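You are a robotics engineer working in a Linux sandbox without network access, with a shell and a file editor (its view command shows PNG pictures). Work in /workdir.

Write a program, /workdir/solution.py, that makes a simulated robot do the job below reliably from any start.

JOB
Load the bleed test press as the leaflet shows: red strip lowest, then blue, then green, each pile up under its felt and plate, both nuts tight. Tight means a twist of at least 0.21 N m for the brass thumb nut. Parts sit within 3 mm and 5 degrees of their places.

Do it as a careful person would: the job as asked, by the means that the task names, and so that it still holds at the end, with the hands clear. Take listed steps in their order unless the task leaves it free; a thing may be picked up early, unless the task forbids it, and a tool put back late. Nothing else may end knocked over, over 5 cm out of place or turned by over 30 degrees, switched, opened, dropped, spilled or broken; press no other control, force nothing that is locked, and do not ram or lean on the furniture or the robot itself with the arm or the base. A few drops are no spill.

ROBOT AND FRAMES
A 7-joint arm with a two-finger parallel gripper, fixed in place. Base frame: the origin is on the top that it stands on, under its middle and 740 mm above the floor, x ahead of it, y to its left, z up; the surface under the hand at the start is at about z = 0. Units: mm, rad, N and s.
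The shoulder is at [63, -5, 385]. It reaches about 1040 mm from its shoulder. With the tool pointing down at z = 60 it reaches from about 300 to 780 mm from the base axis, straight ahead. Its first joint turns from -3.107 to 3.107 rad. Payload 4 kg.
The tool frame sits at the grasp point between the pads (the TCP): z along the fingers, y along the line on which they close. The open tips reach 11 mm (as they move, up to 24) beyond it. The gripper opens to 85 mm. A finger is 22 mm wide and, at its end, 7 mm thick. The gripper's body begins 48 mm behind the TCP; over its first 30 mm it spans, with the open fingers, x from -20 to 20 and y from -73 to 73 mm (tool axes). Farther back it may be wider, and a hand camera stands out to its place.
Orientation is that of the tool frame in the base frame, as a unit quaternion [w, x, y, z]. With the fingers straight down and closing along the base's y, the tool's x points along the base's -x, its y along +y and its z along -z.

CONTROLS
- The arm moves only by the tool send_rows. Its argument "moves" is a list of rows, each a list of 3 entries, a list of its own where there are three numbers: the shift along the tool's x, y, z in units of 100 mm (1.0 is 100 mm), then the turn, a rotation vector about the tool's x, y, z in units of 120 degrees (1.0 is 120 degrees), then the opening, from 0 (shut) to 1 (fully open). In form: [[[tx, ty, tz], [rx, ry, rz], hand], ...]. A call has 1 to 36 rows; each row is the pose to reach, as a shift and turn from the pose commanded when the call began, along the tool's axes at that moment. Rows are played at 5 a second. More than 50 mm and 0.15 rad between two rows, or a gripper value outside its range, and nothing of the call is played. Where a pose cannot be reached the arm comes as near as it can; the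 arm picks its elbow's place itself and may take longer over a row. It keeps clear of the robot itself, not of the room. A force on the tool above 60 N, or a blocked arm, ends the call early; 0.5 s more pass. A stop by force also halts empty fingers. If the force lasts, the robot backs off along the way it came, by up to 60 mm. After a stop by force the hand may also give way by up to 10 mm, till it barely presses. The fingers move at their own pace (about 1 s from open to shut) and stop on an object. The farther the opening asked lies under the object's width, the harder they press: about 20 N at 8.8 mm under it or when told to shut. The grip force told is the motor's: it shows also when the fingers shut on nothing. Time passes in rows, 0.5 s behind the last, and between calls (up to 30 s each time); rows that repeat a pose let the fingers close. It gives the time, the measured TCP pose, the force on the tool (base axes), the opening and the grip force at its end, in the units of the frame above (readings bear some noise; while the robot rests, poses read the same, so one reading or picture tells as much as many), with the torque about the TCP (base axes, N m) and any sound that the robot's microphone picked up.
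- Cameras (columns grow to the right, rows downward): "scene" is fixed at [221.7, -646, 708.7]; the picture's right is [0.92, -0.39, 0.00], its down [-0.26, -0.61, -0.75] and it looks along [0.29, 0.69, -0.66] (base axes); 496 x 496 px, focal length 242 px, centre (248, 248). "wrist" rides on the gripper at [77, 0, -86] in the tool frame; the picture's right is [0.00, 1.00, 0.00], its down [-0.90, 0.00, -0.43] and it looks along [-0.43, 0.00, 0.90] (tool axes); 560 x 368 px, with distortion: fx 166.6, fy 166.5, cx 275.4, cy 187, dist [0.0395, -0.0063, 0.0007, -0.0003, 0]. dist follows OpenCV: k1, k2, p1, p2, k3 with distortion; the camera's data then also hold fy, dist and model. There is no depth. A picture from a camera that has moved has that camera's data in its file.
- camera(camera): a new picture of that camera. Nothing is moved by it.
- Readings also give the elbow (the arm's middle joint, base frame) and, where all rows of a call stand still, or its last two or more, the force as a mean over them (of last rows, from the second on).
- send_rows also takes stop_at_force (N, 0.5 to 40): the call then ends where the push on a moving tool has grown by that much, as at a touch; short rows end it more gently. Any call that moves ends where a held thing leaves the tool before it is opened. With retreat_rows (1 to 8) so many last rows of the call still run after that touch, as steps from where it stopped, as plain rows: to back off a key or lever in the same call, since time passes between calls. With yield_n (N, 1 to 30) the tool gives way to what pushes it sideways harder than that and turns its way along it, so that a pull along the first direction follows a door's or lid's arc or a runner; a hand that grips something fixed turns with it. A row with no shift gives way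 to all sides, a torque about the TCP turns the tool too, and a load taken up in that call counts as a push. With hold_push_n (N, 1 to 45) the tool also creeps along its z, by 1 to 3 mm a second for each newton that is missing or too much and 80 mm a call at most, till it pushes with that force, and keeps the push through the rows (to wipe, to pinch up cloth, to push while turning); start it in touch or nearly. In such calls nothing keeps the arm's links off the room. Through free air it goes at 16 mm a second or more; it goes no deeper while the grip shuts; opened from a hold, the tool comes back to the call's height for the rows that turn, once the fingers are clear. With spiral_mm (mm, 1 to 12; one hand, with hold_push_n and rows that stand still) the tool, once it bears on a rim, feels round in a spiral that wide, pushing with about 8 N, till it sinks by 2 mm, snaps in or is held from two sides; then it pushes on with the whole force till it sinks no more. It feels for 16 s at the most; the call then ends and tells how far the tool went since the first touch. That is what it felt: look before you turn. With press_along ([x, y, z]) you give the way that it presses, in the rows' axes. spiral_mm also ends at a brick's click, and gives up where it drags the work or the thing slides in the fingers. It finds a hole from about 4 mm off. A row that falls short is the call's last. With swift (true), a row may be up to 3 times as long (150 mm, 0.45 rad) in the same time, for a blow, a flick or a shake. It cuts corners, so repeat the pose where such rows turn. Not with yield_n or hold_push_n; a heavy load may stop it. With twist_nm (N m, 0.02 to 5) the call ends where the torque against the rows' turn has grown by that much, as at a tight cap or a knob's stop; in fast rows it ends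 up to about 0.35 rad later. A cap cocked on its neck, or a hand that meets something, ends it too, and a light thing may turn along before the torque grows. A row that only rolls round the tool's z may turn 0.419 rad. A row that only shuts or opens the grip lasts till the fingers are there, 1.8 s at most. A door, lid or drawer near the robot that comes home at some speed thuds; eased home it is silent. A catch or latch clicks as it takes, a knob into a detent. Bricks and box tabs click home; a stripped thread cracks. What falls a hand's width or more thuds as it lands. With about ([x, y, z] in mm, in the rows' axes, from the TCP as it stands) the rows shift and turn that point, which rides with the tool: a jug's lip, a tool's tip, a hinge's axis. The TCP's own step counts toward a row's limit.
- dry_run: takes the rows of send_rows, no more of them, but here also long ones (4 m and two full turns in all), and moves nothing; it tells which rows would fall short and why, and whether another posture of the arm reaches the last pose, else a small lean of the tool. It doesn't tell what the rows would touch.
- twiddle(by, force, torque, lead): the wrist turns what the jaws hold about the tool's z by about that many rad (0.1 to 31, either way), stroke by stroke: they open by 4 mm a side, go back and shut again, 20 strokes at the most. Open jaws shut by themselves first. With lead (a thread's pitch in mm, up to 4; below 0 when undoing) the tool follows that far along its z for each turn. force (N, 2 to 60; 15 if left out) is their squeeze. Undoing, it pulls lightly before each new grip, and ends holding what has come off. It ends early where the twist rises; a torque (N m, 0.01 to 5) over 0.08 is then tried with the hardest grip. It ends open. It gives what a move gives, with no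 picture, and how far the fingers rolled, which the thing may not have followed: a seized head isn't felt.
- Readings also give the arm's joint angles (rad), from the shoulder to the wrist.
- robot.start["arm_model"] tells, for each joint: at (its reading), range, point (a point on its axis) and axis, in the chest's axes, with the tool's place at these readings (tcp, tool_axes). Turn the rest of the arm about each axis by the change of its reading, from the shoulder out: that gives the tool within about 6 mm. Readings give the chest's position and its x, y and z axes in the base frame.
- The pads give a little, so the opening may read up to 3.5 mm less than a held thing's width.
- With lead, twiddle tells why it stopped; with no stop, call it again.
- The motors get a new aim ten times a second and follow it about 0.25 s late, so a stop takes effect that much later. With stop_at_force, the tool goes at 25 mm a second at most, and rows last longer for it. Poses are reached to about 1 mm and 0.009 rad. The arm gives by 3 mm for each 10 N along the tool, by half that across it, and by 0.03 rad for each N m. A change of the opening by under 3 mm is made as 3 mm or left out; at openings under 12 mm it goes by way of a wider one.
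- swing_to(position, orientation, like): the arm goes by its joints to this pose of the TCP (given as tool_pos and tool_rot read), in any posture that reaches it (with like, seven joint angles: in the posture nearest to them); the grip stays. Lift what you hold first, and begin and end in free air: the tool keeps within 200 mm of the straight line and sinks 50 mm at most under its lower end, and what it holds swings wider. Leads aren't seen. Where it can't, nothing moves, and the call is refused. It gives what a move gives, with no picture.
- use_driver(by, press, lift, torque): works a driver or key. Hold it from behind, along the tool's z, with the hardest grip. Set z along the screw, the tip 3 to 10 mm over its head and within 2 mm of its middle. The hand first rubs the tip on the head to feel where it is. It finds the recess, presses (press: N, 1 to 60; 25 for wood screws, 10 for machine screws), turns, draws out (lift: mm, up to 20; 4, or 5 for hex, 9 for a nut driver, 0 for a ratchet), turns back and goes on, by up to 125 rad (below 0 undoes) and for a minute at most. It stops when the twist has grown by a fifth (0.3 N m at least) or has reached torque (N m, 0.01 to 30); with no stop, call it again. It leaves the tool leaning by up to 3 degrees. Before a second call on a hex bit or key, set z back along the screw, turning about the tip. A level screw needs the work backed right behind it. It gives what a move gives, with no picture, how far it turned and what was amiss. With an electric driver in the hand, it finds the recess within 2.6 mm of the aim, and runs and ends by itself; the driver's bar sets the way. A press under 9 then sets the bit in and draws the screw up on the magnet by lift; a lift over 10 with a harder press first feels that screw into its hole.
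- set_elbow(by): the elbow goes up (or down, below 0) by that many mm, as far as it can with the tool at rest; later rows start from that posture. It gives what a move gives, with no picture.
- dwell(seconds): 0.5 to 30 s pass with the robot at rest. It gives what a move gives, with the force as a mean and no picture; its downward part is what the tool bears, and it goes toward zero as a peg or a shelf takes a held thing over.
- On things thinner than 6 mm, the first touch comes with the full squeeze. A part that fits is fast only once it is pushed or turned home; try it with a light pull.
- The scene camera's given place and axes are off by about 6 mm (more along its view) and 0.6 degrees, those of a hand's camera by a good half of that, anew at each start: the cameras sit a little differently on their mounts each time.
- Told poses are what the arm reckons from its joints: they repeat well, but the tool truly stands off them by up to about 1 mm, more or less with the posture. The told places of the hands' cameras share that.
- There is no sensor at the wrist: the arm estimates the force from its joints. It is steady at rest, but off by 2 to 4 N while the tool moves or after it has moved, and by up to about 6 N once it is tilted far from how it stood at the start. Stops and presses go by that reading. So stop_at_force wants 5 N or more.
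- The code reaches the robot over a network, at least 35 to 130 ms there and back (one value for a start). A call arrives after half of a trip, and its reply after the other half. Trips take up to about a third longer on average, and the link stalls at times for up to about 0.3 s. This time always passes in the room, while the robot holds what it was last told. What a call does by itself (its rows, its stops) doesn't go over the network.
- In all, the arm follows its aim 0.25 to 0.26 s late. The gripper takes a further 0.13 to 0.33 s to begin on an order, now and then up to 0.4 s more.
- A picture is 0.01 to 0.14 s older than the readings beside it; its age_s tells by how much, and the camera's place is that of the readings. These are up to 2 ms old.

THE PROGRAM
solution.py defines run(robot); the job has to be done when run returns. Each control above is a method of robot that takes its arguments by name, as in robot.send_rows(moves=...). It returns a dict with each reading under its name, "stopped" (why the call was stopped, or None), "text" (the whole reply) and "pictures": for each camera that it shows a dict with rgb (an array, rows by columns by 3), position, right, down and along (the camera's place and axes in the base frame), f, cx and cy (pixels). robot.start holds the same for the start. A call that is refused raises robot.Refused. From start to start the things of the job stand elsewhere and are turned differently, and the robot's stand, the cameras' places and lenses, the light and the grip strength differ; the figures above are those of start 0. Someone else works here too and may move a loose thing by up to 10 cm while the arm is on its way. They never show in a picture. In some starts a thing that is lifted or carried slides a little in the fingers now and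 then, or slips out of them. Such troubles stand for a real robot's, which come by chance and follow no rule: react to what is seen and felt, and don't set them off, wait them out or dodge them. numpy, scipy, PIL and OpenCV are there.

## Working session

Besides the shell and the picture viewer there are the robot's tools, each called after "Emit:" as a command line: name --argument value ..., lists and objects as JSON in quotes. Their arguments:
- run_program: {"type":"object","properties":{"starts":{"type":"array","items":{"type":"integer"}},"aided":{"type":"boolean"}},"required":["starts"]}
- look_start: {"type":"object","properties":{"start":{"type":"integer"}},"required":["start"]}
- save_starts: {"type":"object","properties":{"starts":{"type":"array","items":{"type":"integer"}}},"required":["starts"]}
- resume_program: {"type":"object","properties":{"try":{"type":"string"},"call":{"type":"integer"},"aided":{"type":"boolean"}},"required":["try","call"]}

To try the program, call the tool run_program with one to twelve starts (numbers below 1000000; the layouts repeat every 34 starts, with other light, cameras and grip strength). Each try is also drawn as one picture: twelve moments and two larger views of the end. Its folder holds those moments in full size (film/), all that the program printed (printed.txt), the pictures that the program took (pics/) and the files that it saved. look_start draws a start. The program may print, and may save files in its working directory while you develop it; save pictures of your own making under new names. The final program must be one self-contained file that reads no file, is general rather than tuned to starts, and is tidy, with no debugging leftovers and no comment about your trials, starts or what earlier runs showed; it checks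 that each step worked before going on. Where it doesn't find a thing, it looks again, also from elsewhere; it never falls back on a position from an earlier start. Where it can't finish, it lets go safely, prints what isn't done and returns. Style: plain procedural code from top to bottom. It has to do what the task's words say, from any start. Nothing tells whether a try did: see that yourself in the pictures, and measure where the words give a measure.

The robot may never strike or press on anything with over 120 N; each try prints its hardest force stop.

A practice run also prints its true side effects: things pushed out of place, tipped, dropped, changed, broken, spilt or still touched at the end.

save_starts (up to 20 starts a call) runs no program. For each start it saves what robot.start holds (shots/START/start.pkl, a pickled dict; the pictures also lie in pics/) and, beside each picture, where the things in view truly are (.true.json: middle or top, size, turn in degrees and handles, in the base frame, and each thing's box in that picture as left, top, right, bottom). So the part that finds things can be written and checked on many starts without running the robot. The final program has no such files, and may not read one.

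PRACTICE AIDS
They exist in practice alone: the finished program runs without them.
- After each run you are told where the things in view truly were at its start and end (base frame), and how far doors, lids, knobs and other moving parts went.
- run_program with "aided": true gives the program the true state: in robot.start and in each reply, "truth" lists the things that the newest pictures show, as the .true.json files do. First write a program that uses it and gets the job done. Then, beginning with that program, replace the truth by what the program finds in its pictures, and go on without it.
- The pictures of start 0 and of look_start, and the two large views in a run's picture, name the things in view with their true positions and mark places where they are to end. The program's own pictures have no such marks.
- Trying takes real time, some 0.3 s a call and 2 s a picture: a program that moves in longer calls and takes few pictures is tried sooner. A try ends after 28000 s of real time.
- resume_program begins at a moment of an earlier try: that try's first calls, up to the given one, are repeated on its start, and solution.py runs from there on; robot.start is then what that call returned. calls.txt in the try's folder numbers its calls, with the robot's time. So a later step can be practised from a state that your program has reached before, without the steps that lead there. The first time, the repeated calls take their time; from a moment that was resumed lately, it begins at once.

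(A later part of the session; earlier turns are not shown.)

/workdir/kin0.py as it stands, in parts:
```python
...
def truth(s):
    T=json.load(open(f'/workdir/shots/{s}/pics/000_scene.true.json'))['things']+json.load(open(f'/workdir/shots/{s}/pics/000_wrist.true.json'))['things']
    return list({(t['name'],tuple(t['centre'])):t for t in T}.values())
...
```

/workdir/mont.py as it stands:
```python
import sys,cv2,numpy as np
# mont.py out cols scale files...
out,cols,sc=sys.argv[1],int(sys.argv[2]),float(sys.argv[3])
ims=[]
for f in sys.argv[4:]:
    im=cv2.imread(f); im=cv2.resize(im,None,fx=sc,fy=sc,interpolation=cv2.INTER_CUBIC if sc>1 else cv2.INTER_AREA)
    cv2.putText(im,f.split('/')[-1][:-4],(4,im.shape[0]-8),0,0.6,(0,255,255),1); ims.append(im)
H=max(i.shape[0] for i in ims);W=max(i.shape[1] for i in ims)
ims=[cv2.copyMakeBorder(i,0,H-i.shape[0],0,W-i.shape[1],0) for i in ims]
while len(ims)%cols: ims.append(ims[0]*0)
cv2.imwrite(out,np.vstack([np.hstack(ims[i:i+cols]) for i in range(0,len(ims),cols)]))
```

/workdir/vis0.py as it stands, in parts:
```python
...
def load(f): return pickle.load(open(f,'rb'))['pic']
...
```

View /workdir/pics/a.png

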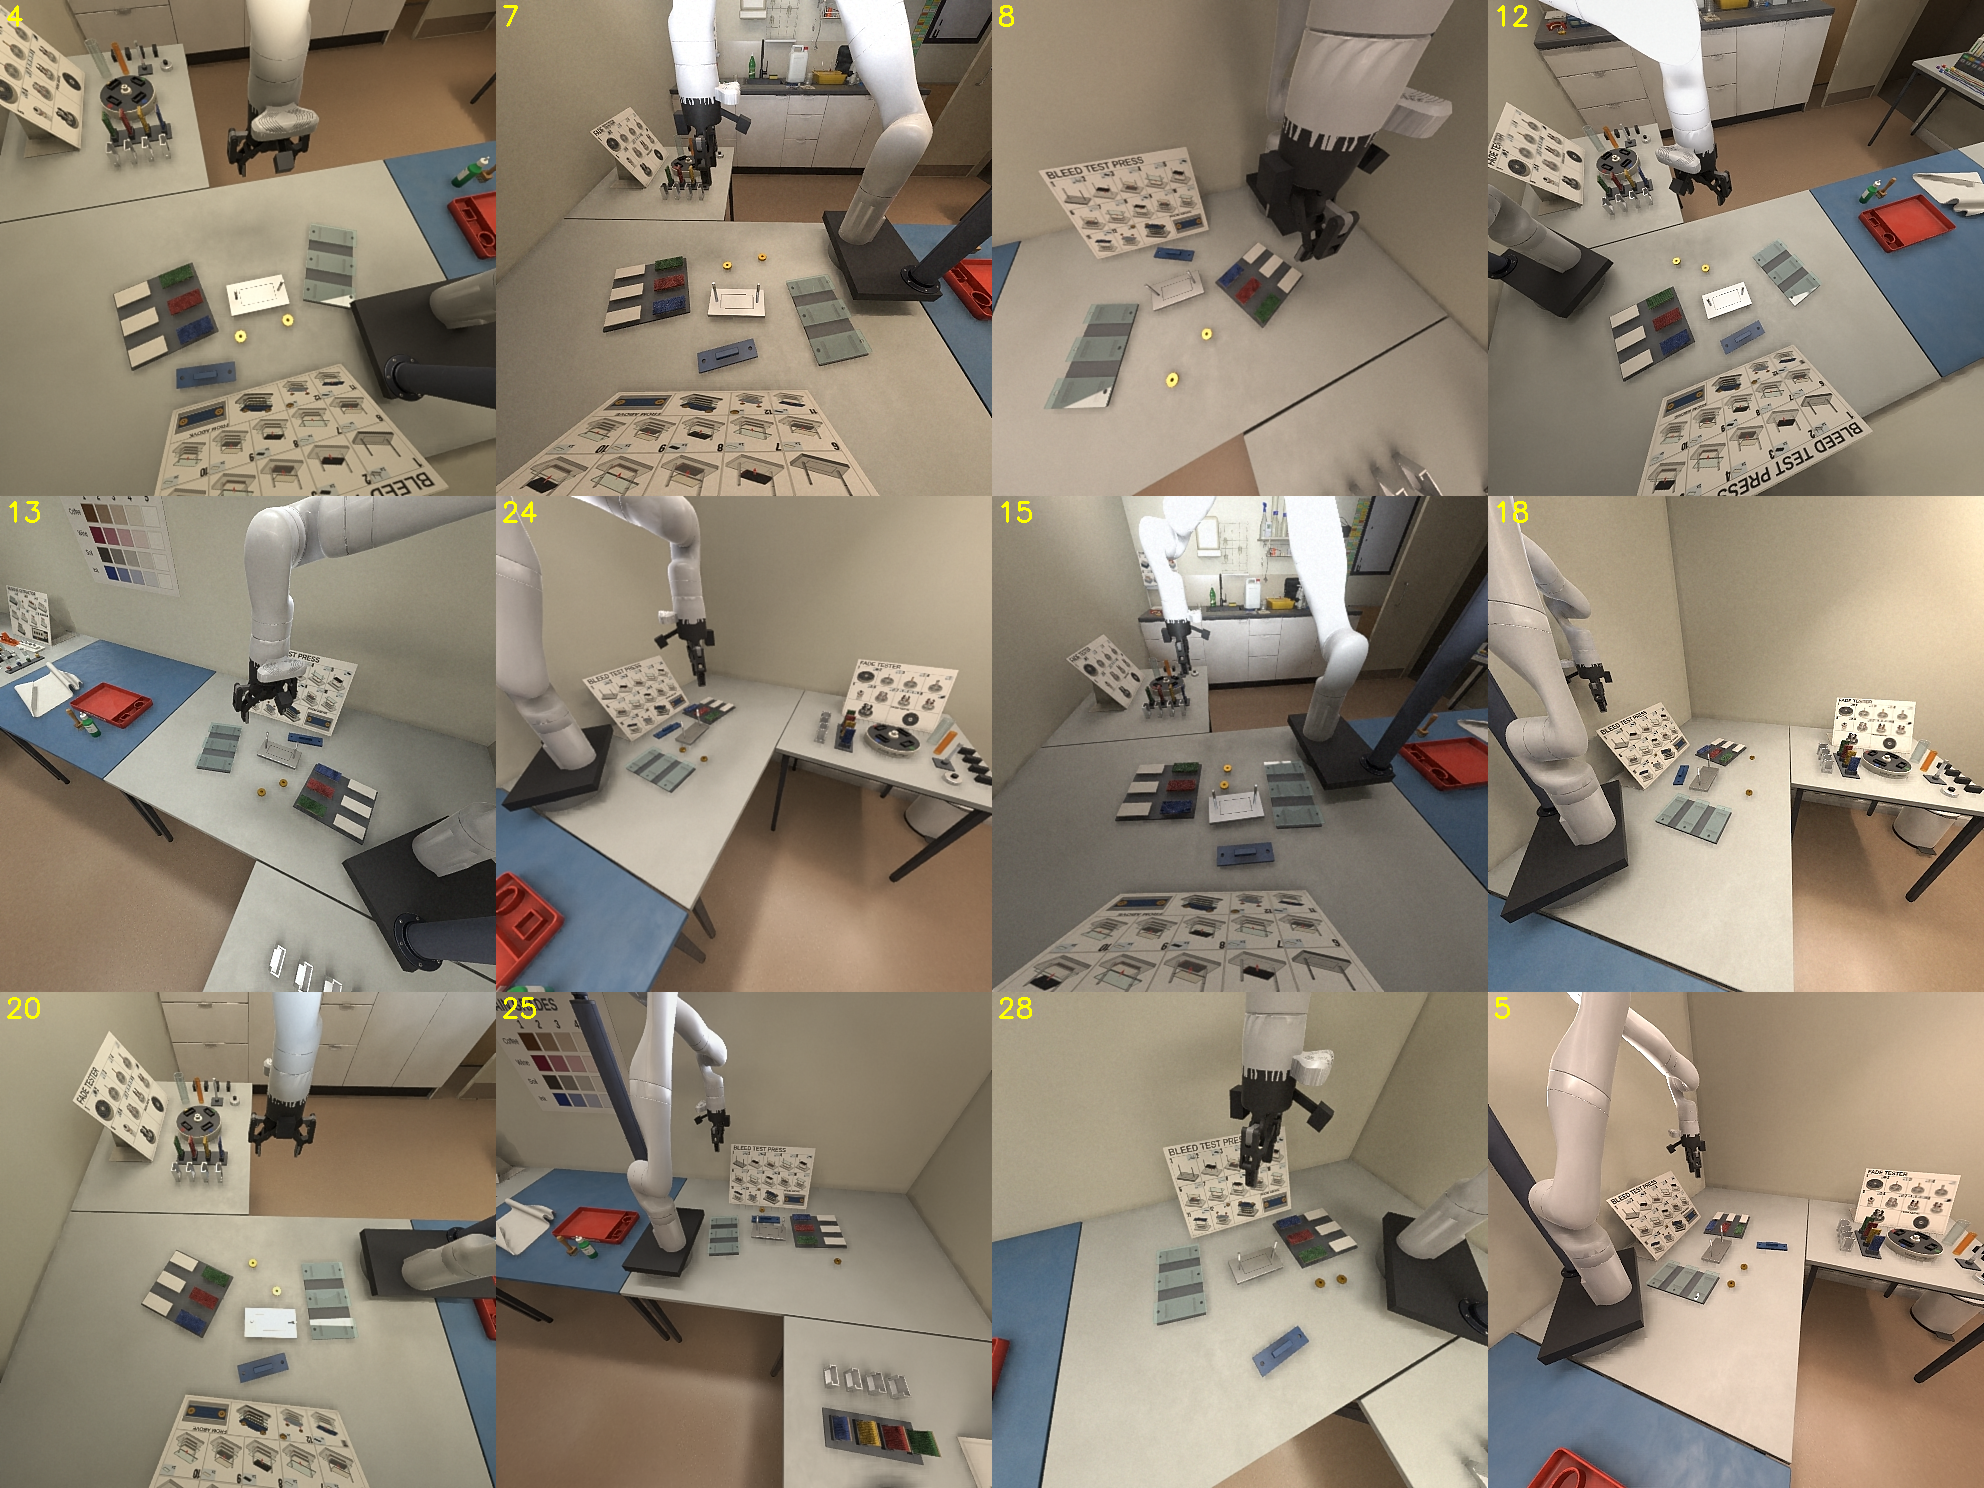

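```bash
mkdir -p /workdir/src; cd /workdir/src; cat > a_head.py <<'EOF'
"""Load the bleed test press: strip, felt and plate three times, then the bar, then both nuts.

Lengths are in mm and angles in rad. A pose is a 4 x 4 matrix in the base frame. The frame of a
part lies in the middle of its underside, with x along its length and z up.
"""
from types import SimpleNamespace as Record

import cv2
import numpy as np
from scipy.ndimage import gaussian_filter1d, map_coordinates
from scipy.optimize import least_squares
from scipy.spatial.transform import Rotation

# size: outer measures; width: what the jaws hold; tip: height of the finger tips over the underside;
# rest: height of the underside where the thing is laid out; holes: radius of its holes.
STRIP = dict(size=(90, 40, 11), width=40, tip=2.0, rest=17, holes=0)
KINDS = {
    "red strip": Record(**STRIP),
    "blue strip": Record(**STRIP),
    "green strip": Record(**STRIP),
    "felt": Record(size=(90, 40, 4), width=40, tip=-0.5, rest=17, holes=0),
    "plate": Record(size=(140, 56, 5), width=56, tip=-3.5, rest=17, holes=4.6),
    "bar": Record(size=(144, 44, 10), width=14, tip=12.0, rest=0, holes=5.0),
    "nut": Record(size=(28, 28, 16), width=28, tip=7.0, rest=0, holes=4.3),
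    "press": Record(size=(158, 83.4, 18), rest=0, holes=0),
}
STACK = ["red strip", "felt", "plate", "blue strip", "felt", "plate", "green strip", "felt", "plate", "bar"]
POST_X, POST_TOP = 58.0, 110.0
TRAVEL_Z = 130.0
LEAFLET_LEAN = np.radians(25)

job = Record()


# ---------------------------------------------------------------- poses

def shift(x=0.0, y=0.0, z=0.0):
    pose = np.eye(4)
    pose[:3, 3] = x, y, z
    return pose


def turn(x=0.0, y=0.0, z=0.0):
    pose = np.eye(4)
    pose[:3, :3] = Rotation.from_rotvec([x, y, z]).as_matrix()
    return pose


def nudge(six):
    return shift(*six[:3]) @ turn(*six[3:])


def six_of(pose):
    return np.r_[pose[:3, 3], Rotation.from_matrix(pose[:3, :3]).as_rotvec()]


def carry(pose, points):
    return points @ np.swapaxes(pose[..., :3, :3], -1, -2) + pose[..., None, :3, 3]


def yaw_of(pose):
    return np.arctan2(pose[..., 1, 0], pose[..., 0, 0])


def wrap(angle, period=2 * np.pi):
    return (angle + period / 2) % period - period / 2


def apart(a, b):
    return np.hypot(*(a[:2, 3] - b[:2, 3]))


inv = np.linalg.inv
DOWN = turn(x=np.pi)
HALF_TURN = turn(z=np.pi)


EOF
cat > b_arm.py <<'EOF'
# ---------------------------------------------------------------- the arm and the room

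def read_arm_model(start):
    model = start["arm_model"]
    chest = shift(*start["chest position"])
    chest[:3, :3] = np.transpose(start["chest axes"])
    tool = shift(*model["tcp"])
    tool[:3, :3] = Rotation.from_matrix(np.transpose(model["tool_axes"])).as_matrix()
    axes = np.array(model["axis"]) @ chest[:3, :3].T
    return Record(at=np.array(model["at"]), limits=np.array(model["range"]), tool=chest @ tool,
                  points=carry(chest, np.array(model["point"])), axes=axes / np.linalg.norm(axes, axis=1)[:, None])


def forward(joints):
    """Tool poses, joint points and joint axes for rows of joint angles."""
    arm = job.arm
    pose = np.tile(np.eye(4), (len(joints), 1, 1))
    points, axes = [], []
    for point, axis, angle in zip(arm.points, arm.axes, (joints - arm.at).T):
        points.append(pose[:, :3, :3] @ point + pose[:, :3, 3])
        axes.append(pose[:, :3, :3] @ axis)
        link = np.tile(np.eye(4), (len(joints), 1, 1))
        link[:, :3, :3] = Rotation.from_rotvec(angle[:, None] * axis).as_matrix()
        link[:, :3, 3] = point - link[:, :3, :3] @ point
        pose = pose @ link
    return pose @ arm.tool, np.stack(points, 1), np.stack(axes, 1)


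def inverse(poses, joints=None):
    """Joint angles for tool poses, and which are safely in reach.

    They follow on from the given angles; with none given, the elbow is up and the wrist untwisted.
    """
    low, high = (job.arm.limits + np.outer([0.1, 0.1, 0.1, 0.0, 0.1, 0.1, 0.2], [1, -1])).T
    low[3], high[3] = 0.3, high[3] - 0.05
    pull = np.zeros(7)
    if joints is None:
        wrist = poses[:, :3, 3] - 310 * poses[:, :3, 2] - job.arm.points[0]
        joints = np.tile([0.0, 0.6, 0.0, 1.7, 0.0, 0.7, 0.0], (len(poses), 1))
        joints[:, 0] = np.arctan2(wrist[:, 1], wrist[:, 0])
        joints[:, 6] = wrap(yaw_of(poses) - joints[:, 0])
        pull[[2, 4]] = 0.5, 0.15
    for step in range(36):
        joints = np.clip(joints, low, high)
        tool, points, axes = forward(joints)
        error = np.c_[(poses[:, :3, 3] - tool[:, :3, 3]) / 300,
                      Rotation.from_matrix(poses[:, :3, :3] @ np.swapaxes(tool[:, :3, :3], 1, 2)).as_rotvec()]
        gain = np.concatenate([np.cross(axes, tool[:, None, :3, 3] - points) / 300, axes], 2)
        drift = -pull * joints * (step < 20)
        error -= np.einsum("nij,ni->nj", gain, drift)
        damped = np.swapaxes(gain, 1, 2) @ gain + 0.003 * np.eye(6)
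        change = drift + (gain @ np.linalg.solve(damped, error[..., None]))[..., 0]
        joints = joints + np.clip(change, -0.4, 0.4)
    return joints, np.linalg.norm(error, axis=1) < 0.003


def tip_reach(opening):
    """How far the finger tips stand out beyond the TCP."""
    return np.interp(opening, [0, 12.5, 28.5, 40.6, 56.6, 68.2, 85], [24.1, 24.4, 23.8, 22.5, 19.7, 16.8, 10.9])


def hand_balls(opening):
    """The hand as balls (x, y, z, radius) in the tool frame."""
    tip, half = tip_reach(opening), opening / 2
    side = [(x, half + 3.5, tip - back, 4) for x in (-7, 0, 7) for back in (4, 13, 22, 31)]
    side += [(0, half + 14, tip - 48, 16), (0, half + 25, tip - 55, 14), (0, half / 2 + 43, -55, 16),
             (0, 57, -70, 17), (0, 20, -68, 20), (-46, 10, -100, 20), (58, 25, -175, 25)]
    middle = [(0, 0, -68, 20), (84, 0, -101, 24), (55, 0, -115, 20), (0, 0, -112, 41), (0, 0, -155, 47),
              (0, 0, -205, 47), (0, 0, -255, 47)]
    return np.vstack([side, np.array(side) * [1, -1, 1, 1], middle])


def load_balls(kind, hold):
    """A held part as balls in the tool frame."""
    length, width, _ = KINDS[kind].size
    rim = [(x * (length / 2 - 3), y * (width / 2 - 3), 3) for x in np.linspace(-1, 1, 9) for y in (-1, 0, 1)]
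    return np.c_[carry(hold, np.array(rim)), np.full(len(rim), 3.0)]


def block(pose, length, width, low, high):
    return pose @ shift(z=(low + high) / 2), np.array([length, width, high - low]) / 2


def fixed_blocks():
    """The robot's stand and the leaflet."""
    blocks = [block(shift(20, 46), 206, 348, 68, 102), block(shift(60), 90, 90, 100, 430),
              block(shift(-47, 167), 60, 60, 100, 1500)]
    blocks += [block(turn(z=k * np.pi / 6), 212, 58, 0, 70) for k in range(6)]
    if job.leaflet is not None:
        blocks.append(block(job.leaflet @ turn(x=-LEAFLET_LEAN) @ shift(y=60), 460, 130, 0, 305))
    return blocks


def press_blocks():
    """The press with what lies in it."""
    posts = [block(job.press @ shift(x), 9, 9, 0, POST_TOP) for x in (-POST_X, POST_X)]
    nuts = [block(job.press @ shift(x), 28, 28, 0, POST_TOP + 2) for x in job.nutted]
    rib = [block(job.press, 58, 14, 0, job.level + 16)] if job.stacked == len(STACK) else []
    return [block(job.press, 160, 85, 0, 18), block(job.press, 144, 56, 0, job.level)] + posts + nuts + rib


def loose_blocks(but):
    """The parts that still lie about, and the boards on which they were laid out."""
    others = [part for part in job.parts if part is not but]
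    tops = [KINDS[part.kind].size[2] + 16 * (part.kind == "bar") for part in others]
    return job.boards + [block(part.pose, *KINDS[part.kind].size[:2], 0, top) for part, top in zip(others, tops)]


def gaps(centres, radii, blocks):
    """For each row of balls, the least distance to the blocks."""
    least = np.full(len(centres), np.inf)
    for pose, half in blocks:
        out = np.abs(carry(inv(pose), centres)) - half
        distance = np.linalg.norm(np.maximum(out, 0), axis=-1) + np.minimum(out.max(-1), 0)
        least = np.minimum(least, (distance - radii).min(-1))
    return least


def clearance(joints, balls, blocks):
    """For each posture, the least distance of the arm, the hand and its load from the room."""
    tool, points, _ = forward(joints)
    links = [points[:, a] + part * (points[:, b] - points[:, a])
             for a, b, parts in ((1, 3, (0.4, 0.6, 0.8)), (3, 5, (0, 0.25, 0.5, 0.75, 1))) for part in parts]
    return np.minimum(gaps(np.stack(links, 1), 48, blocks), gaps(carry(tool, balls[:, :3]), balls[:, 3], blocks))


def rate_paths(paths, balls, blocks):
    """A cost for each path of tool poses (infinite where it can't be taken) and the posture at its start."""
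    paths = np.array(paths)
    first, able = inverse(paths[:, 0])
    joints, least, strain = first, np.full(len(paths), np.inf), np.zeros(len(paths))
    for k in range(paths.shape[1]):
        following, reached = inverse(paths[:, k], joints)
        able &= reached
        for part in (0.25, 0.5, 0.75, 1.0):
            least = np.minimum(least, clearance(joints + part * (following - joints), balls, blocks))
        joints = following
        strain = np.maximum(strain, np.abs(joints[:, [2, 4, 6]]) ** 2 @ [3.0, 1.0, 1.0]
                            + 40 * np.maximum(0.6 - joints[:, 3], 0) + 60 * np.maximum(joints[:, 3] - 2.4, 0))
    return np.where(able & (least > 1.5), strain + 1.5 * np.maximum(12 - least, 0), np.inf), first


EOF
cat > e_plan.py <<'EOF'
# ---------------------------------------------------------------- planning a part's way

def grasp_on(kind, lean, along=0.0, underside=17.0):
    """The tool's pose in the frame of a part that it holds."""
    spec = KINDS[kind]
    tip = max(spec.tip, 0.8 - underside) + 10 * abs(np.sin(lean))
    return shift(along, 0, tip) @ turn(y=lean) @ DOWN @ shift(z=-tip_reach(spec.width))


def facings(kind):
    """The turns that leave a part the same."""
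    count = 12 if kind == "nut" else 2
    return [turn(z=2 * np.pi * k / count) for k in range(count)]


def pick_path(pose, grasp, sidestep):
    """From the height of travel down to a part, with a step along it where something overhangs."""
    rise = TRAVEL_Z - pose[2, 3]
    return [shift(z=z) @ pose @ shift(x) @ grasp for x, z in ((sidestep, rise), (sidestep, 36), (0, 20), (0, 0))]


def place_path(pose, grasp):
    """From beside the press, where the camera sees both it and the held part, to the part's place."""
    above = shift(z=TRAVEL_Z - pose[2, 3]) @ pose @ grasp
    side = -np.sign(carry(inv(job.press), job.leaflet[None, :3, 3])[0, 1]) * job.press[:3, 1]
    return [shift(*(100 * side)) @ above, above, pose @ grasp]


def plan_place(kind, place, grasp):
    paths = [place_path(place @ facing, grasp) for facing in facings(kind)]
    costs, joints = rate_paths(paths, hand_balls(KINDS[kind].width + 10), fixed_blocks() + press_blocks())
    best = np.argmin(costs)
    return Record(cost=costs[best], path=paths[best], joints=joints[best], pose=place @ facings(kind)[best])


def plan_pick(part, grasp):
    spec = KINDS[part.kind]
    options = [(facing, sidestep) for facing in facings(part.kind) for sidestep in (0, 20, -20, 40, -40, 70, -70)]
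    paths = [pick_path(part.pose @ facing, grasp, sidestep) for facing, sidestep in options]
    blocks = fixed_blocks() + press_blocks()
    costs, joints = rate_paths(paths, hand_balls(spec.width + 16), blocks + loose_blocks(part))
    costs += rate_paths(paths, load_balls(part.kind, inv(grasp)), blocks)[0] / 4
    costs += [abs(sidestep) / 20 for _, sidestep in options]
    best = np.argmin(costs)
    return Record(cost=costs[best], path=paths[best], joints=joints[best], facing=options[best][0],
                  sidestep=options[best][1])


def plan_move(parts, place):
    """The easiest of the parts and the way to hold it, leaning the hand no more than the arm needs."""
    kind = parts[0].kind
    alongs = {"plate": (0, 15, -15, 30, -30), "bar": (0,), "nut": (0,)}.get(kind, (0, 12, -12))
    holds = sorted((0.6 * abs(lean) + 0.4 * abs(along), lean, along) for lean in range(-44, 45, 4) for along in alongs)
    best = Record(cost=np.inf)
    for effort, lean, along in holds:
        if effort > best.cost - 3:
            break
        for part in parts:
            grasp = grasp_on(kind, np.radians(lean), along, part.pose[2, 3])
            pick = plan_pick(part, grasp)
            if effort + pick.cost < best.cost:
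                cost = effort + pick.cost + plan_place(kind, place, grasp).cost
                if cost < best.cost:
                    best = Record(cost=cost, part=part, grasp=grasp, pick=pick)
    return best if best.cost < np.inf else None


EOF
cd ..; cat > tplan.py <<'EOF'
import sys,time
src=''.join(open(f'src/{n}.py').read() for n in ('a_head','b_arm','e_plan')); exec(src)
from kin0 import truth,pickle
NM={'red carpet strip':'red strip','blue carpet strip':'blue strip','green carpet strip':'green strip','white felt pad':'felt','clear press plate':'plate','blue pressure bar':'bar','brass thumb nut':'nut'}
def setup(s):
    st=pickle.load(open(f'shots/{s}/start.pkl','rb')); job.arm=read_arm_model(st); T=truth(s)
    P=lambda t:shift(*t['centre'][:2],t['foot_top_z'][0])@turn(z=np.radians(t['yaw']))
    pr=[t for t in T if t['name']=='bleed test press']
    job.press=P(pr[0]) if pr else shift(*{2:(380,200),15:(430,200),18:(430,-100),20:(380,200),25:(380,200)}[s])
    L=[t for t in T if t['name']=='leaflet']
    job.leaflet=(P(L[0]) if L else job.press@shift(0,290))@shift(y=-96)
    job.parts=[Record(kind=NM[t['name']],pose=P(t)) for t in T if t['name'] in NM]
    job.boards=[block(p.pose,KINDS[p.kind].size[0]+16,KINDS[p.kind].size[1]+38,0,8) for p in job.parts if p.pose[2,3]>10]
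    job.level=18;job.stacked=0;job.nutted=[]
if __name__=='__main__':
  for s in map(int,sys.argv[1:]):
    setup(s); out=[]; t0=time.time()
    for kind in STACK+['nut','nut']:
        place=job.press@shift(0 if kind!='nut' else 58 if not job.nutted else -58,0,job.level+7*(kind=='nut'))
        ps=[p for p in job.parts if p.kind==kind]
        m=plan_move(ps,place) if ps else None
        if m is None: out.append(kind[:3]+':NONE'+('' if ps else '?'))
        else:
            job.parts=[p for p in job.parts if p is not m.part]
            out.append('%s:%.0f(%d,%d,%d)'%(kind[:3],m.cost,round(np.degrees(np.arcsin(-m.grasp[0,2]))),round((m.grasp@shift(z=tip_reach(KINDS[kind].width)))[0,3]),m.pick.sidestep))
        if kind=='nut': job.nutted.append(58)
        else: job.level+=KINDS[kind].size[2]; job.stacked+=1
    print(s,' '.join(out),'%.0fs'%(time.time()-t0),flush=True)
EOF
export OMP_NUM_THREADS=1 OPENBLAS_NUM_THREADS=1; timeout 500 python3 tplan.py 0 8 & timeout 500 python3 tplan.py 14 3; wait
```

```text
14 red:NONE fel:NONE pla:NONE blu:NONE fel:NONE pla:NONE gre:NONE fel:NONE pla:NONE bar:1(0,0,0) nut:0(0,0,0) nut:0(0,0,0) 473s
0 red:NONE fel:NONE pla:NONE blu:NONE fel:NONE pla:NONE gre:NONE fel:NONE pla:NONE bar:1(0,0,0) nut:0(0,0,0) nut:0(0,0,0) 482s
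```

```bash
cd /workdir; python3 - <<'EOF'
import re
s=open('src/b_arm.py').read()
s=s.replace("""    pull = np.zeros(7)
    if joints is None:""","""    pull, steps = np.zeros(7), 10
    if joints is None:""").replace("""        pull[[2, 4]] = 0.5, 0.15
    for step in range(36):""","""        pull[[2, 4]], steps = (0.5, 0.15), 22
    for step in range(steps):""").replace("(step < 20)","(step < 14)")
s=s.replace("""    return [block(job.press, 160, 85, 0, 18), block(job.press, 144, 56, 0, job.level)] + posts + nuts + rib""",
"""    return [block(job.press, 160, 85, 0, 8), block(job.press, 144, 56, 0, job.level - 12)] + posts + nuts + rib""")
s=s.replace("def rate_paths(paths, balls, blocks):","def rate_paths(paths, *pairs):").replace('''    """A cost for each path of tool poses (infinite where it can't be taken) and the posture at its start."""''','''    """A cost for each path of tool poses (infinite where it can't be taken) and the posture at its start.

    Each pair gives balls in the tool frame and the blocks of which they have to keep clear.
    """''')
s=s.replace("""        for part in (0.25, 0.5, 0.75, 1.0):
            least = np.minimum(least, clearance(joints + part * (following - joints), balls, blocks))
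""","""        between = np.linspace(joints, following, 4)[1:, able].reshape(-1, 7)
        for balls, blocks in pairs if able.any() else ():
            least[able] = np.minimum(least[able], clearance(between, balls, blocks).reshape(3, -1).min(0))
""")
open('src/b_arm.py','w').write(s)
s=open('src/e_plan.py').read()
s=s.replace("rate_paths(paths, hand_balls(KINDS[kind].width + 10), fixed_blocks() + press_blocks())","rate_paths(paths, (hand_balls(KINDS[kind].width + 10), fixed_blocks() + press_blocks()))")
s=s.replace("""    costs, joints = rate_paths(paths, hand_balls(spec.width + 16), blocks + loose_blocks(part))
    costs += rate_paths(paths, load_balls(part.kind, inv(grasp)), blocks)[0] / 4
""","""    costs, joints = rate_paths(paths, (hand_balls(spec.width + 16), blocks + loose_blocks(part)),
                               (load_balls(part.kind, inv(grasp)), blocks))
""")
open('src/e_plan.py','w').write(s)
s=open('tplan.py').read()
s=s.replace("KINDS[p.kind].size[1]+38,0,8)","KINDS[p.kind].size[1]+38,-17,-12)")
open('tplan.py','w').write(s)
EOF
export OMP_NUM_THREADS=1 OPENBLAS_NUM_THREADS=1; timeout 280 python3 tplan.py 0 8 12 4 5 & timeout 280 python3 tplan.py 14 3 10 22 27; wait
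```

```text
0 red:0(0,0,0) fel:0(0,0,0) pla:1(0,0,0) blu:1(0,0,0) fel:0(0,0,0) pla:3(0,0,20) gre:0(0,0,0) fel:6(-4,0,-20) pla:8(8,0,0) bar:1(0,0,0) nut:0(0,0,0) nut:0(0,0,0) 2s
14 red:0(0,0,0) fel:0(0,0,0) pla:1(0,0,0) blu:0(0,0,0) fel:0(0,0,0) pla:9(8,0,40) gre:0(0,0,0) fel:4(-4,0,-20) pla:14(20,0,20) bar:1(0,0,0) nut:0(0,0,0) nut:0(0,0,0) 3s
3 red:0(0,0,0) fel:0(0,0,0) pla:9(8,0,20) blu:0(0,0,0) fel:0(0,0,0) pla:14(20,0,20) gre:0(0,0,0) fel:3(-4,0,0) pla:16(24,0,20) bar:0(0,0,0) nut:1(0,0,0) nut:4(0,0,0) 4s
8 red:1(0,0,0) fel:1(0,0,0) pla:2(0,0,0) blu:1(0,0,0) fel:1(0,0,0) pla:14(-16,0,0) gre:1(0,0,0) fel:3(0,0,0) pla:44(-40,-15,0) bar:NONE nut:1(0,0,0) nut:2(0,0,-20) 8s
10 red:0(0,0,0) fel:0(0,0,0) pla:2(0,0,0) blu:0(0,0,0) fel:0(0,0,0) pla:8(8,0,40) gre:0(0,0,0) fel:0(0,0,0) pla:17(24,0,40) bar:2(0,0,0) nut:0(0,0,0) nut:14(20,0,0) 4s
12 red:1(0,0,0) fel:2(0,0,0) pla:3(-4,0,0) blu:1(0,0,0) fel:2(0,0,0) pla:11(-16,0,0) gre:1(0,0,0) fel:4(0,0,0) pla:25(-36,0,0) bar:1(0,0,0) nut:0(0,0,0) nut:0(0,0,0) 5s
22 red:0(0,0,0) fel:8(-8,0,-20) pla:2(0,0,0) blu:0(0,0,0) fel:8(-8,0,-20) pla:2(0,0,0) gre:0(0,0,0) fel:8(-12,0,0) pla:11(12,0,40) bar:1(0,0,0) nut:0(0,0,0) nut:1(0,0,0) 4s
27 red:1(0,0,0) fel:1(0,0,0) pla:1(0,0,0) blu:1(0,0,0) fel:3(0,0,-20) pla:3(0,0,40) gre:1(0,0,0) fel:9(-12,0,0) pla:9(8,0,20) bar:1(0,0,0) nut:0(0,0,0) nut:1(0,0,0) 3s
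4 red:0(0,0,0) fel:6(-4,0,-20) pla:1(0,0,0) blu:0(0,0,0) fel:8(-12,0,0) pla:2(0,0,0) gre:1(0,0,0) fel:15(-16,0,0) pla:16(4,0,40) bar:NONE nut:1(0,0,0) nut:3(0,0,0) 6s
5 red:0(0,0,0) fel:0(0,0,0) pla:5(0,0,0) blu:0(0,0,0) fel:1(0,0,0) pla:11(12,0,0) gre:1(0,0,0) fel:4(-4,0,0) pla:13(16,0,20) bar:1(0,0,0) nut:0(0,0,0) nut:0(0,0,0) 3s
```

```bash
cd /workdir; sed -i 's/job.press@shift(0,290)/job.press@shift(0,340)/' tplan.py; export OMP_NUM_THREADS=1 OPENBLAS_NUM_THREADS=1; (timeout 400 python3 tplan.py 1 2 4 6 7 8 9 11 13 15 16 17 18 & timeout 400 python3 tplan.py 19 20 21 23 24 25 26 28 29 30 31 32 33; wait) | sed 's/ [a-z]*:[0-9](0,0,0)//g'
python3 mont.py pics/a.png 4 0.9 runs/009_start0/my_{red0,felt0,plate0,felt1,plate2,bar0}_{hover,lift,above,done}.png
```

```text
19 fel:3(-4,0,0) fel:4(-4,0,-20) fel:5(-8,0,0) pla:10(12,0,0) 3s
1 fel:8(-4,0,-20) pla:12(12,0,40) nut:5(4,0,0) 3s
20 fel:5(-4,0,-20) fel:9(-12,0,0) pla:4(4,0,0) fel:18(20,0,0) pla:5(4,0,0) 4s
2 fel:2(0,0,-20) pla:5(0,0,40) fel:11(-12,0,0) pla:16(20,0,40) nut:NONE 8s
21 pla:18(-8,0,-20) pla:16(24,0,20) 5s
4 fel:6(-4,0,-20) fel:8(-12,0,0) fel:15(-16,0,0) pla:16(4,0,40) 4s
23 pla:7(4,0,20) pla:12(16,0,0) fel:3(-4,0,0) pla:13(20,0,0) 4s
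6 fel:2(0,0,-20) fel:3(0,0,-20) pla:13(16,0,20) fel:3(-4,0,0) pla:16(20,0,20) 3s
24 pla:9(8,0,0) pla:14(16,0,0) 3s
7 fel:3(-4,0,0) fel:4(-4,0,-20) pla:5(4,0,20) fel:5(-4,0,-20) pla:12(12,0,20) 3s
25 fel:3(0,0,-20) pla:12(12,0,0) fel:6(-4,0,-20) pla:17(-8,0,0) 4s
26 pla:8(4,0,0) fel:2(0,0,-20) pla:14(20,0,0) 2s
8 pla:14(-16,0,0) pla:44(-40,-15,0) nut:2(0,0,-20) 6s
28 fel:11(12,0,0) fel:16(24,0,0) pla:4(0,0,-20) nut:10(12,0,0) 3s
9 fel:3(-4,0,0) fel:6(-4,0,-20) pla:12(12,0,0) fel:5(-8,0,0) pla:16(20,0,0) 3s
29 fel:4(0,0,-20) fel:5(-8,0,0) pla:12(16,0,20) 2s
11 pla:6(4,0,20) fel:3(-4,0,0) pla:11(12,0,0) 3s
30 fel:6(-8,0,0) fel:16(-20,0,0) pla:7(8,0,0) 3s
13 fel:8(4,0,0) fel:11(12,0,0) pla:4(-4,0,0) fel:12(16,0,0) pla:11(-16,0,0) 3s
31 pla:3(0,0,20) fel:6(-8,0,0) pla:12(16,0,20) fel:13(-16,0,0) pla:16(24,0,20) 4s
32 fel:7(-4,0,-20) fel:7(-4,0,-20) pla:6(4,0,0) fel:6(-8,0,0) pla:14(20,0,20) 3s
15 pla:12(16,0,20) pla:17(24,0,20) 4s
33 fel:4(0,0,-20) fel:9(-12,0,0) pla:8(8,0,0) 2s
16 fel:4(-4,0,0) fel:6(-8,0,-20) pla:10(12,0,20) fel:11(-16,0,0) pla:16(20,0,20) 4s
17 fel:3(-4,0,0) pla:6(4,0,20) fel:6(-8,0,-20) pla:9(8,0,0) fel:11(-16,0,0) pla:10(0,0,0) 4s
18 fel:6(-4,0,-20) pla:3(4,0,0) fel:6(-4,0,-20) pla:10(8,0,0) fel:5(-8,0,0) pla:NONE nut:1(0,0,-20) 10s
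```

View /workdir/pics/a.png

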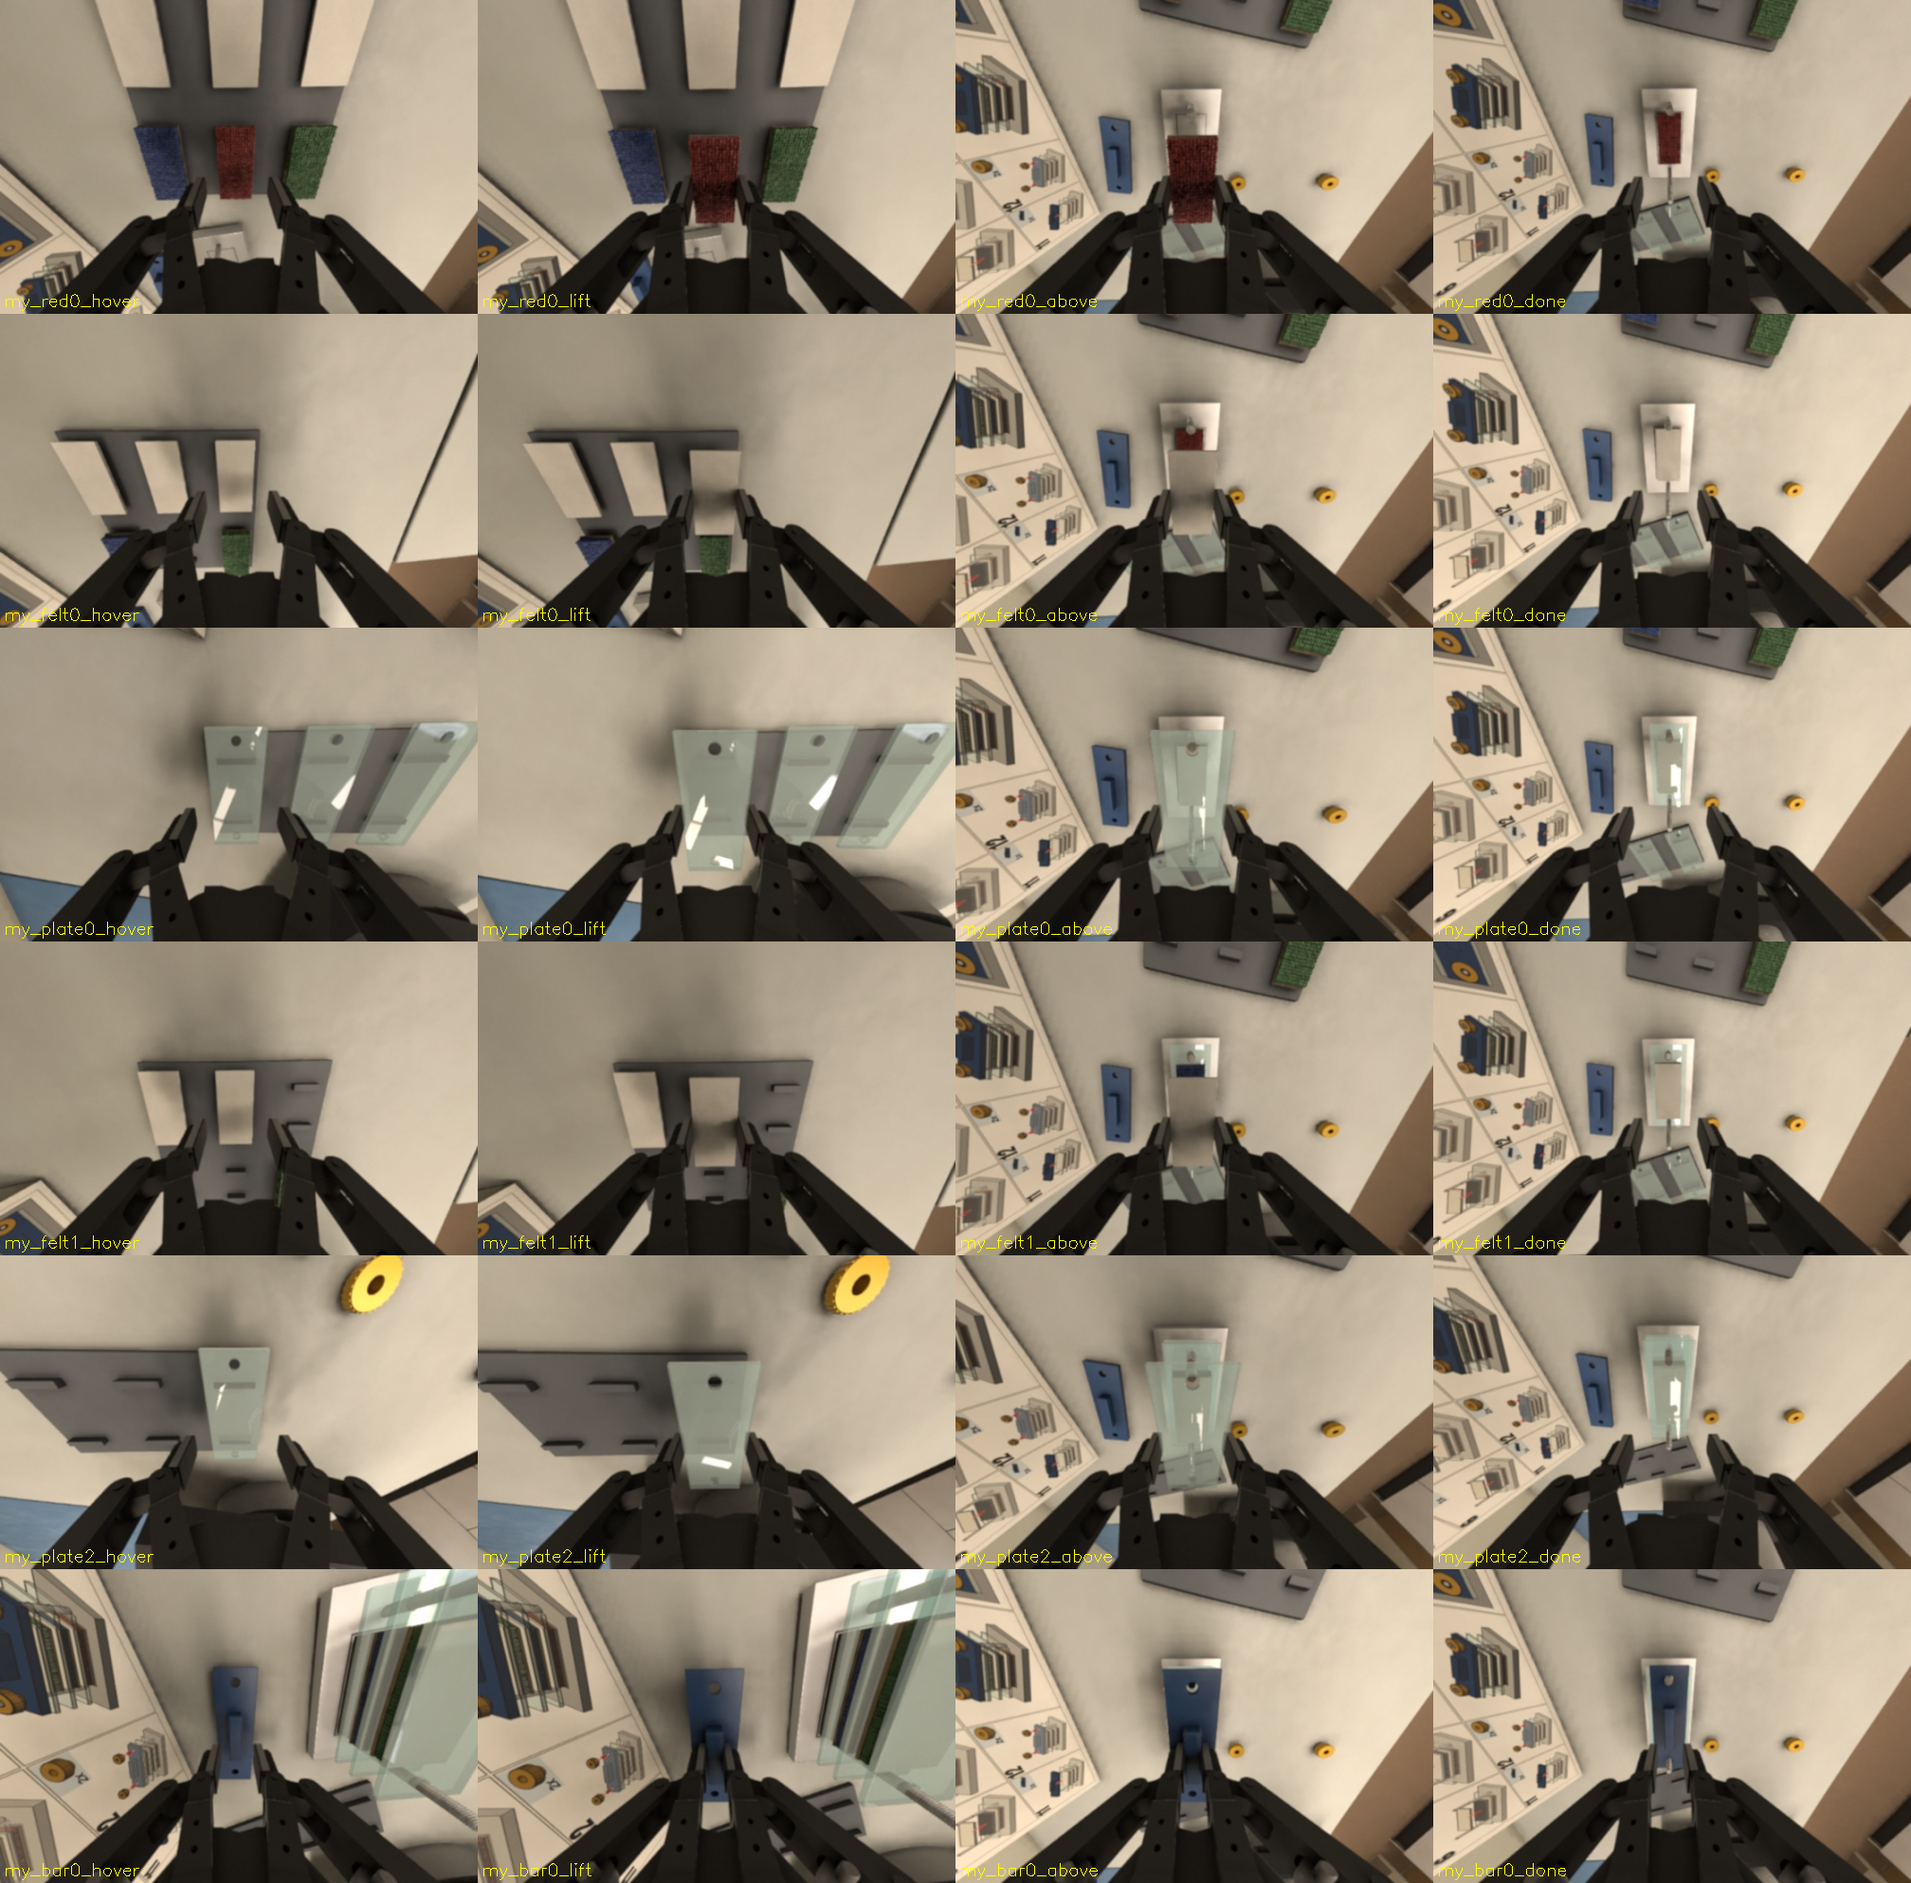

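```bash
cd /workdir; python3 - <<'EOF'
import cv2,numpy as np
ims=[]
for n in 'felt0_above felt0_done felt2_above felt2_done plate1_done green0_done red0_above plate1_above'.split():
    im=cv2.imread(f'runs/009_start0/my_{n}.png')[85:295,215:340]; ims.append(cv2.resize(im,None,fx=3.6,fy=3.6,interpolation=cv2.INTER_CUBIC))
cv2.imwrite('pics/a.png',np.vstack([np.hstack(ims[:4]),np.hstack(ims[4:])]))
EOF
```

```text
(no output)
```

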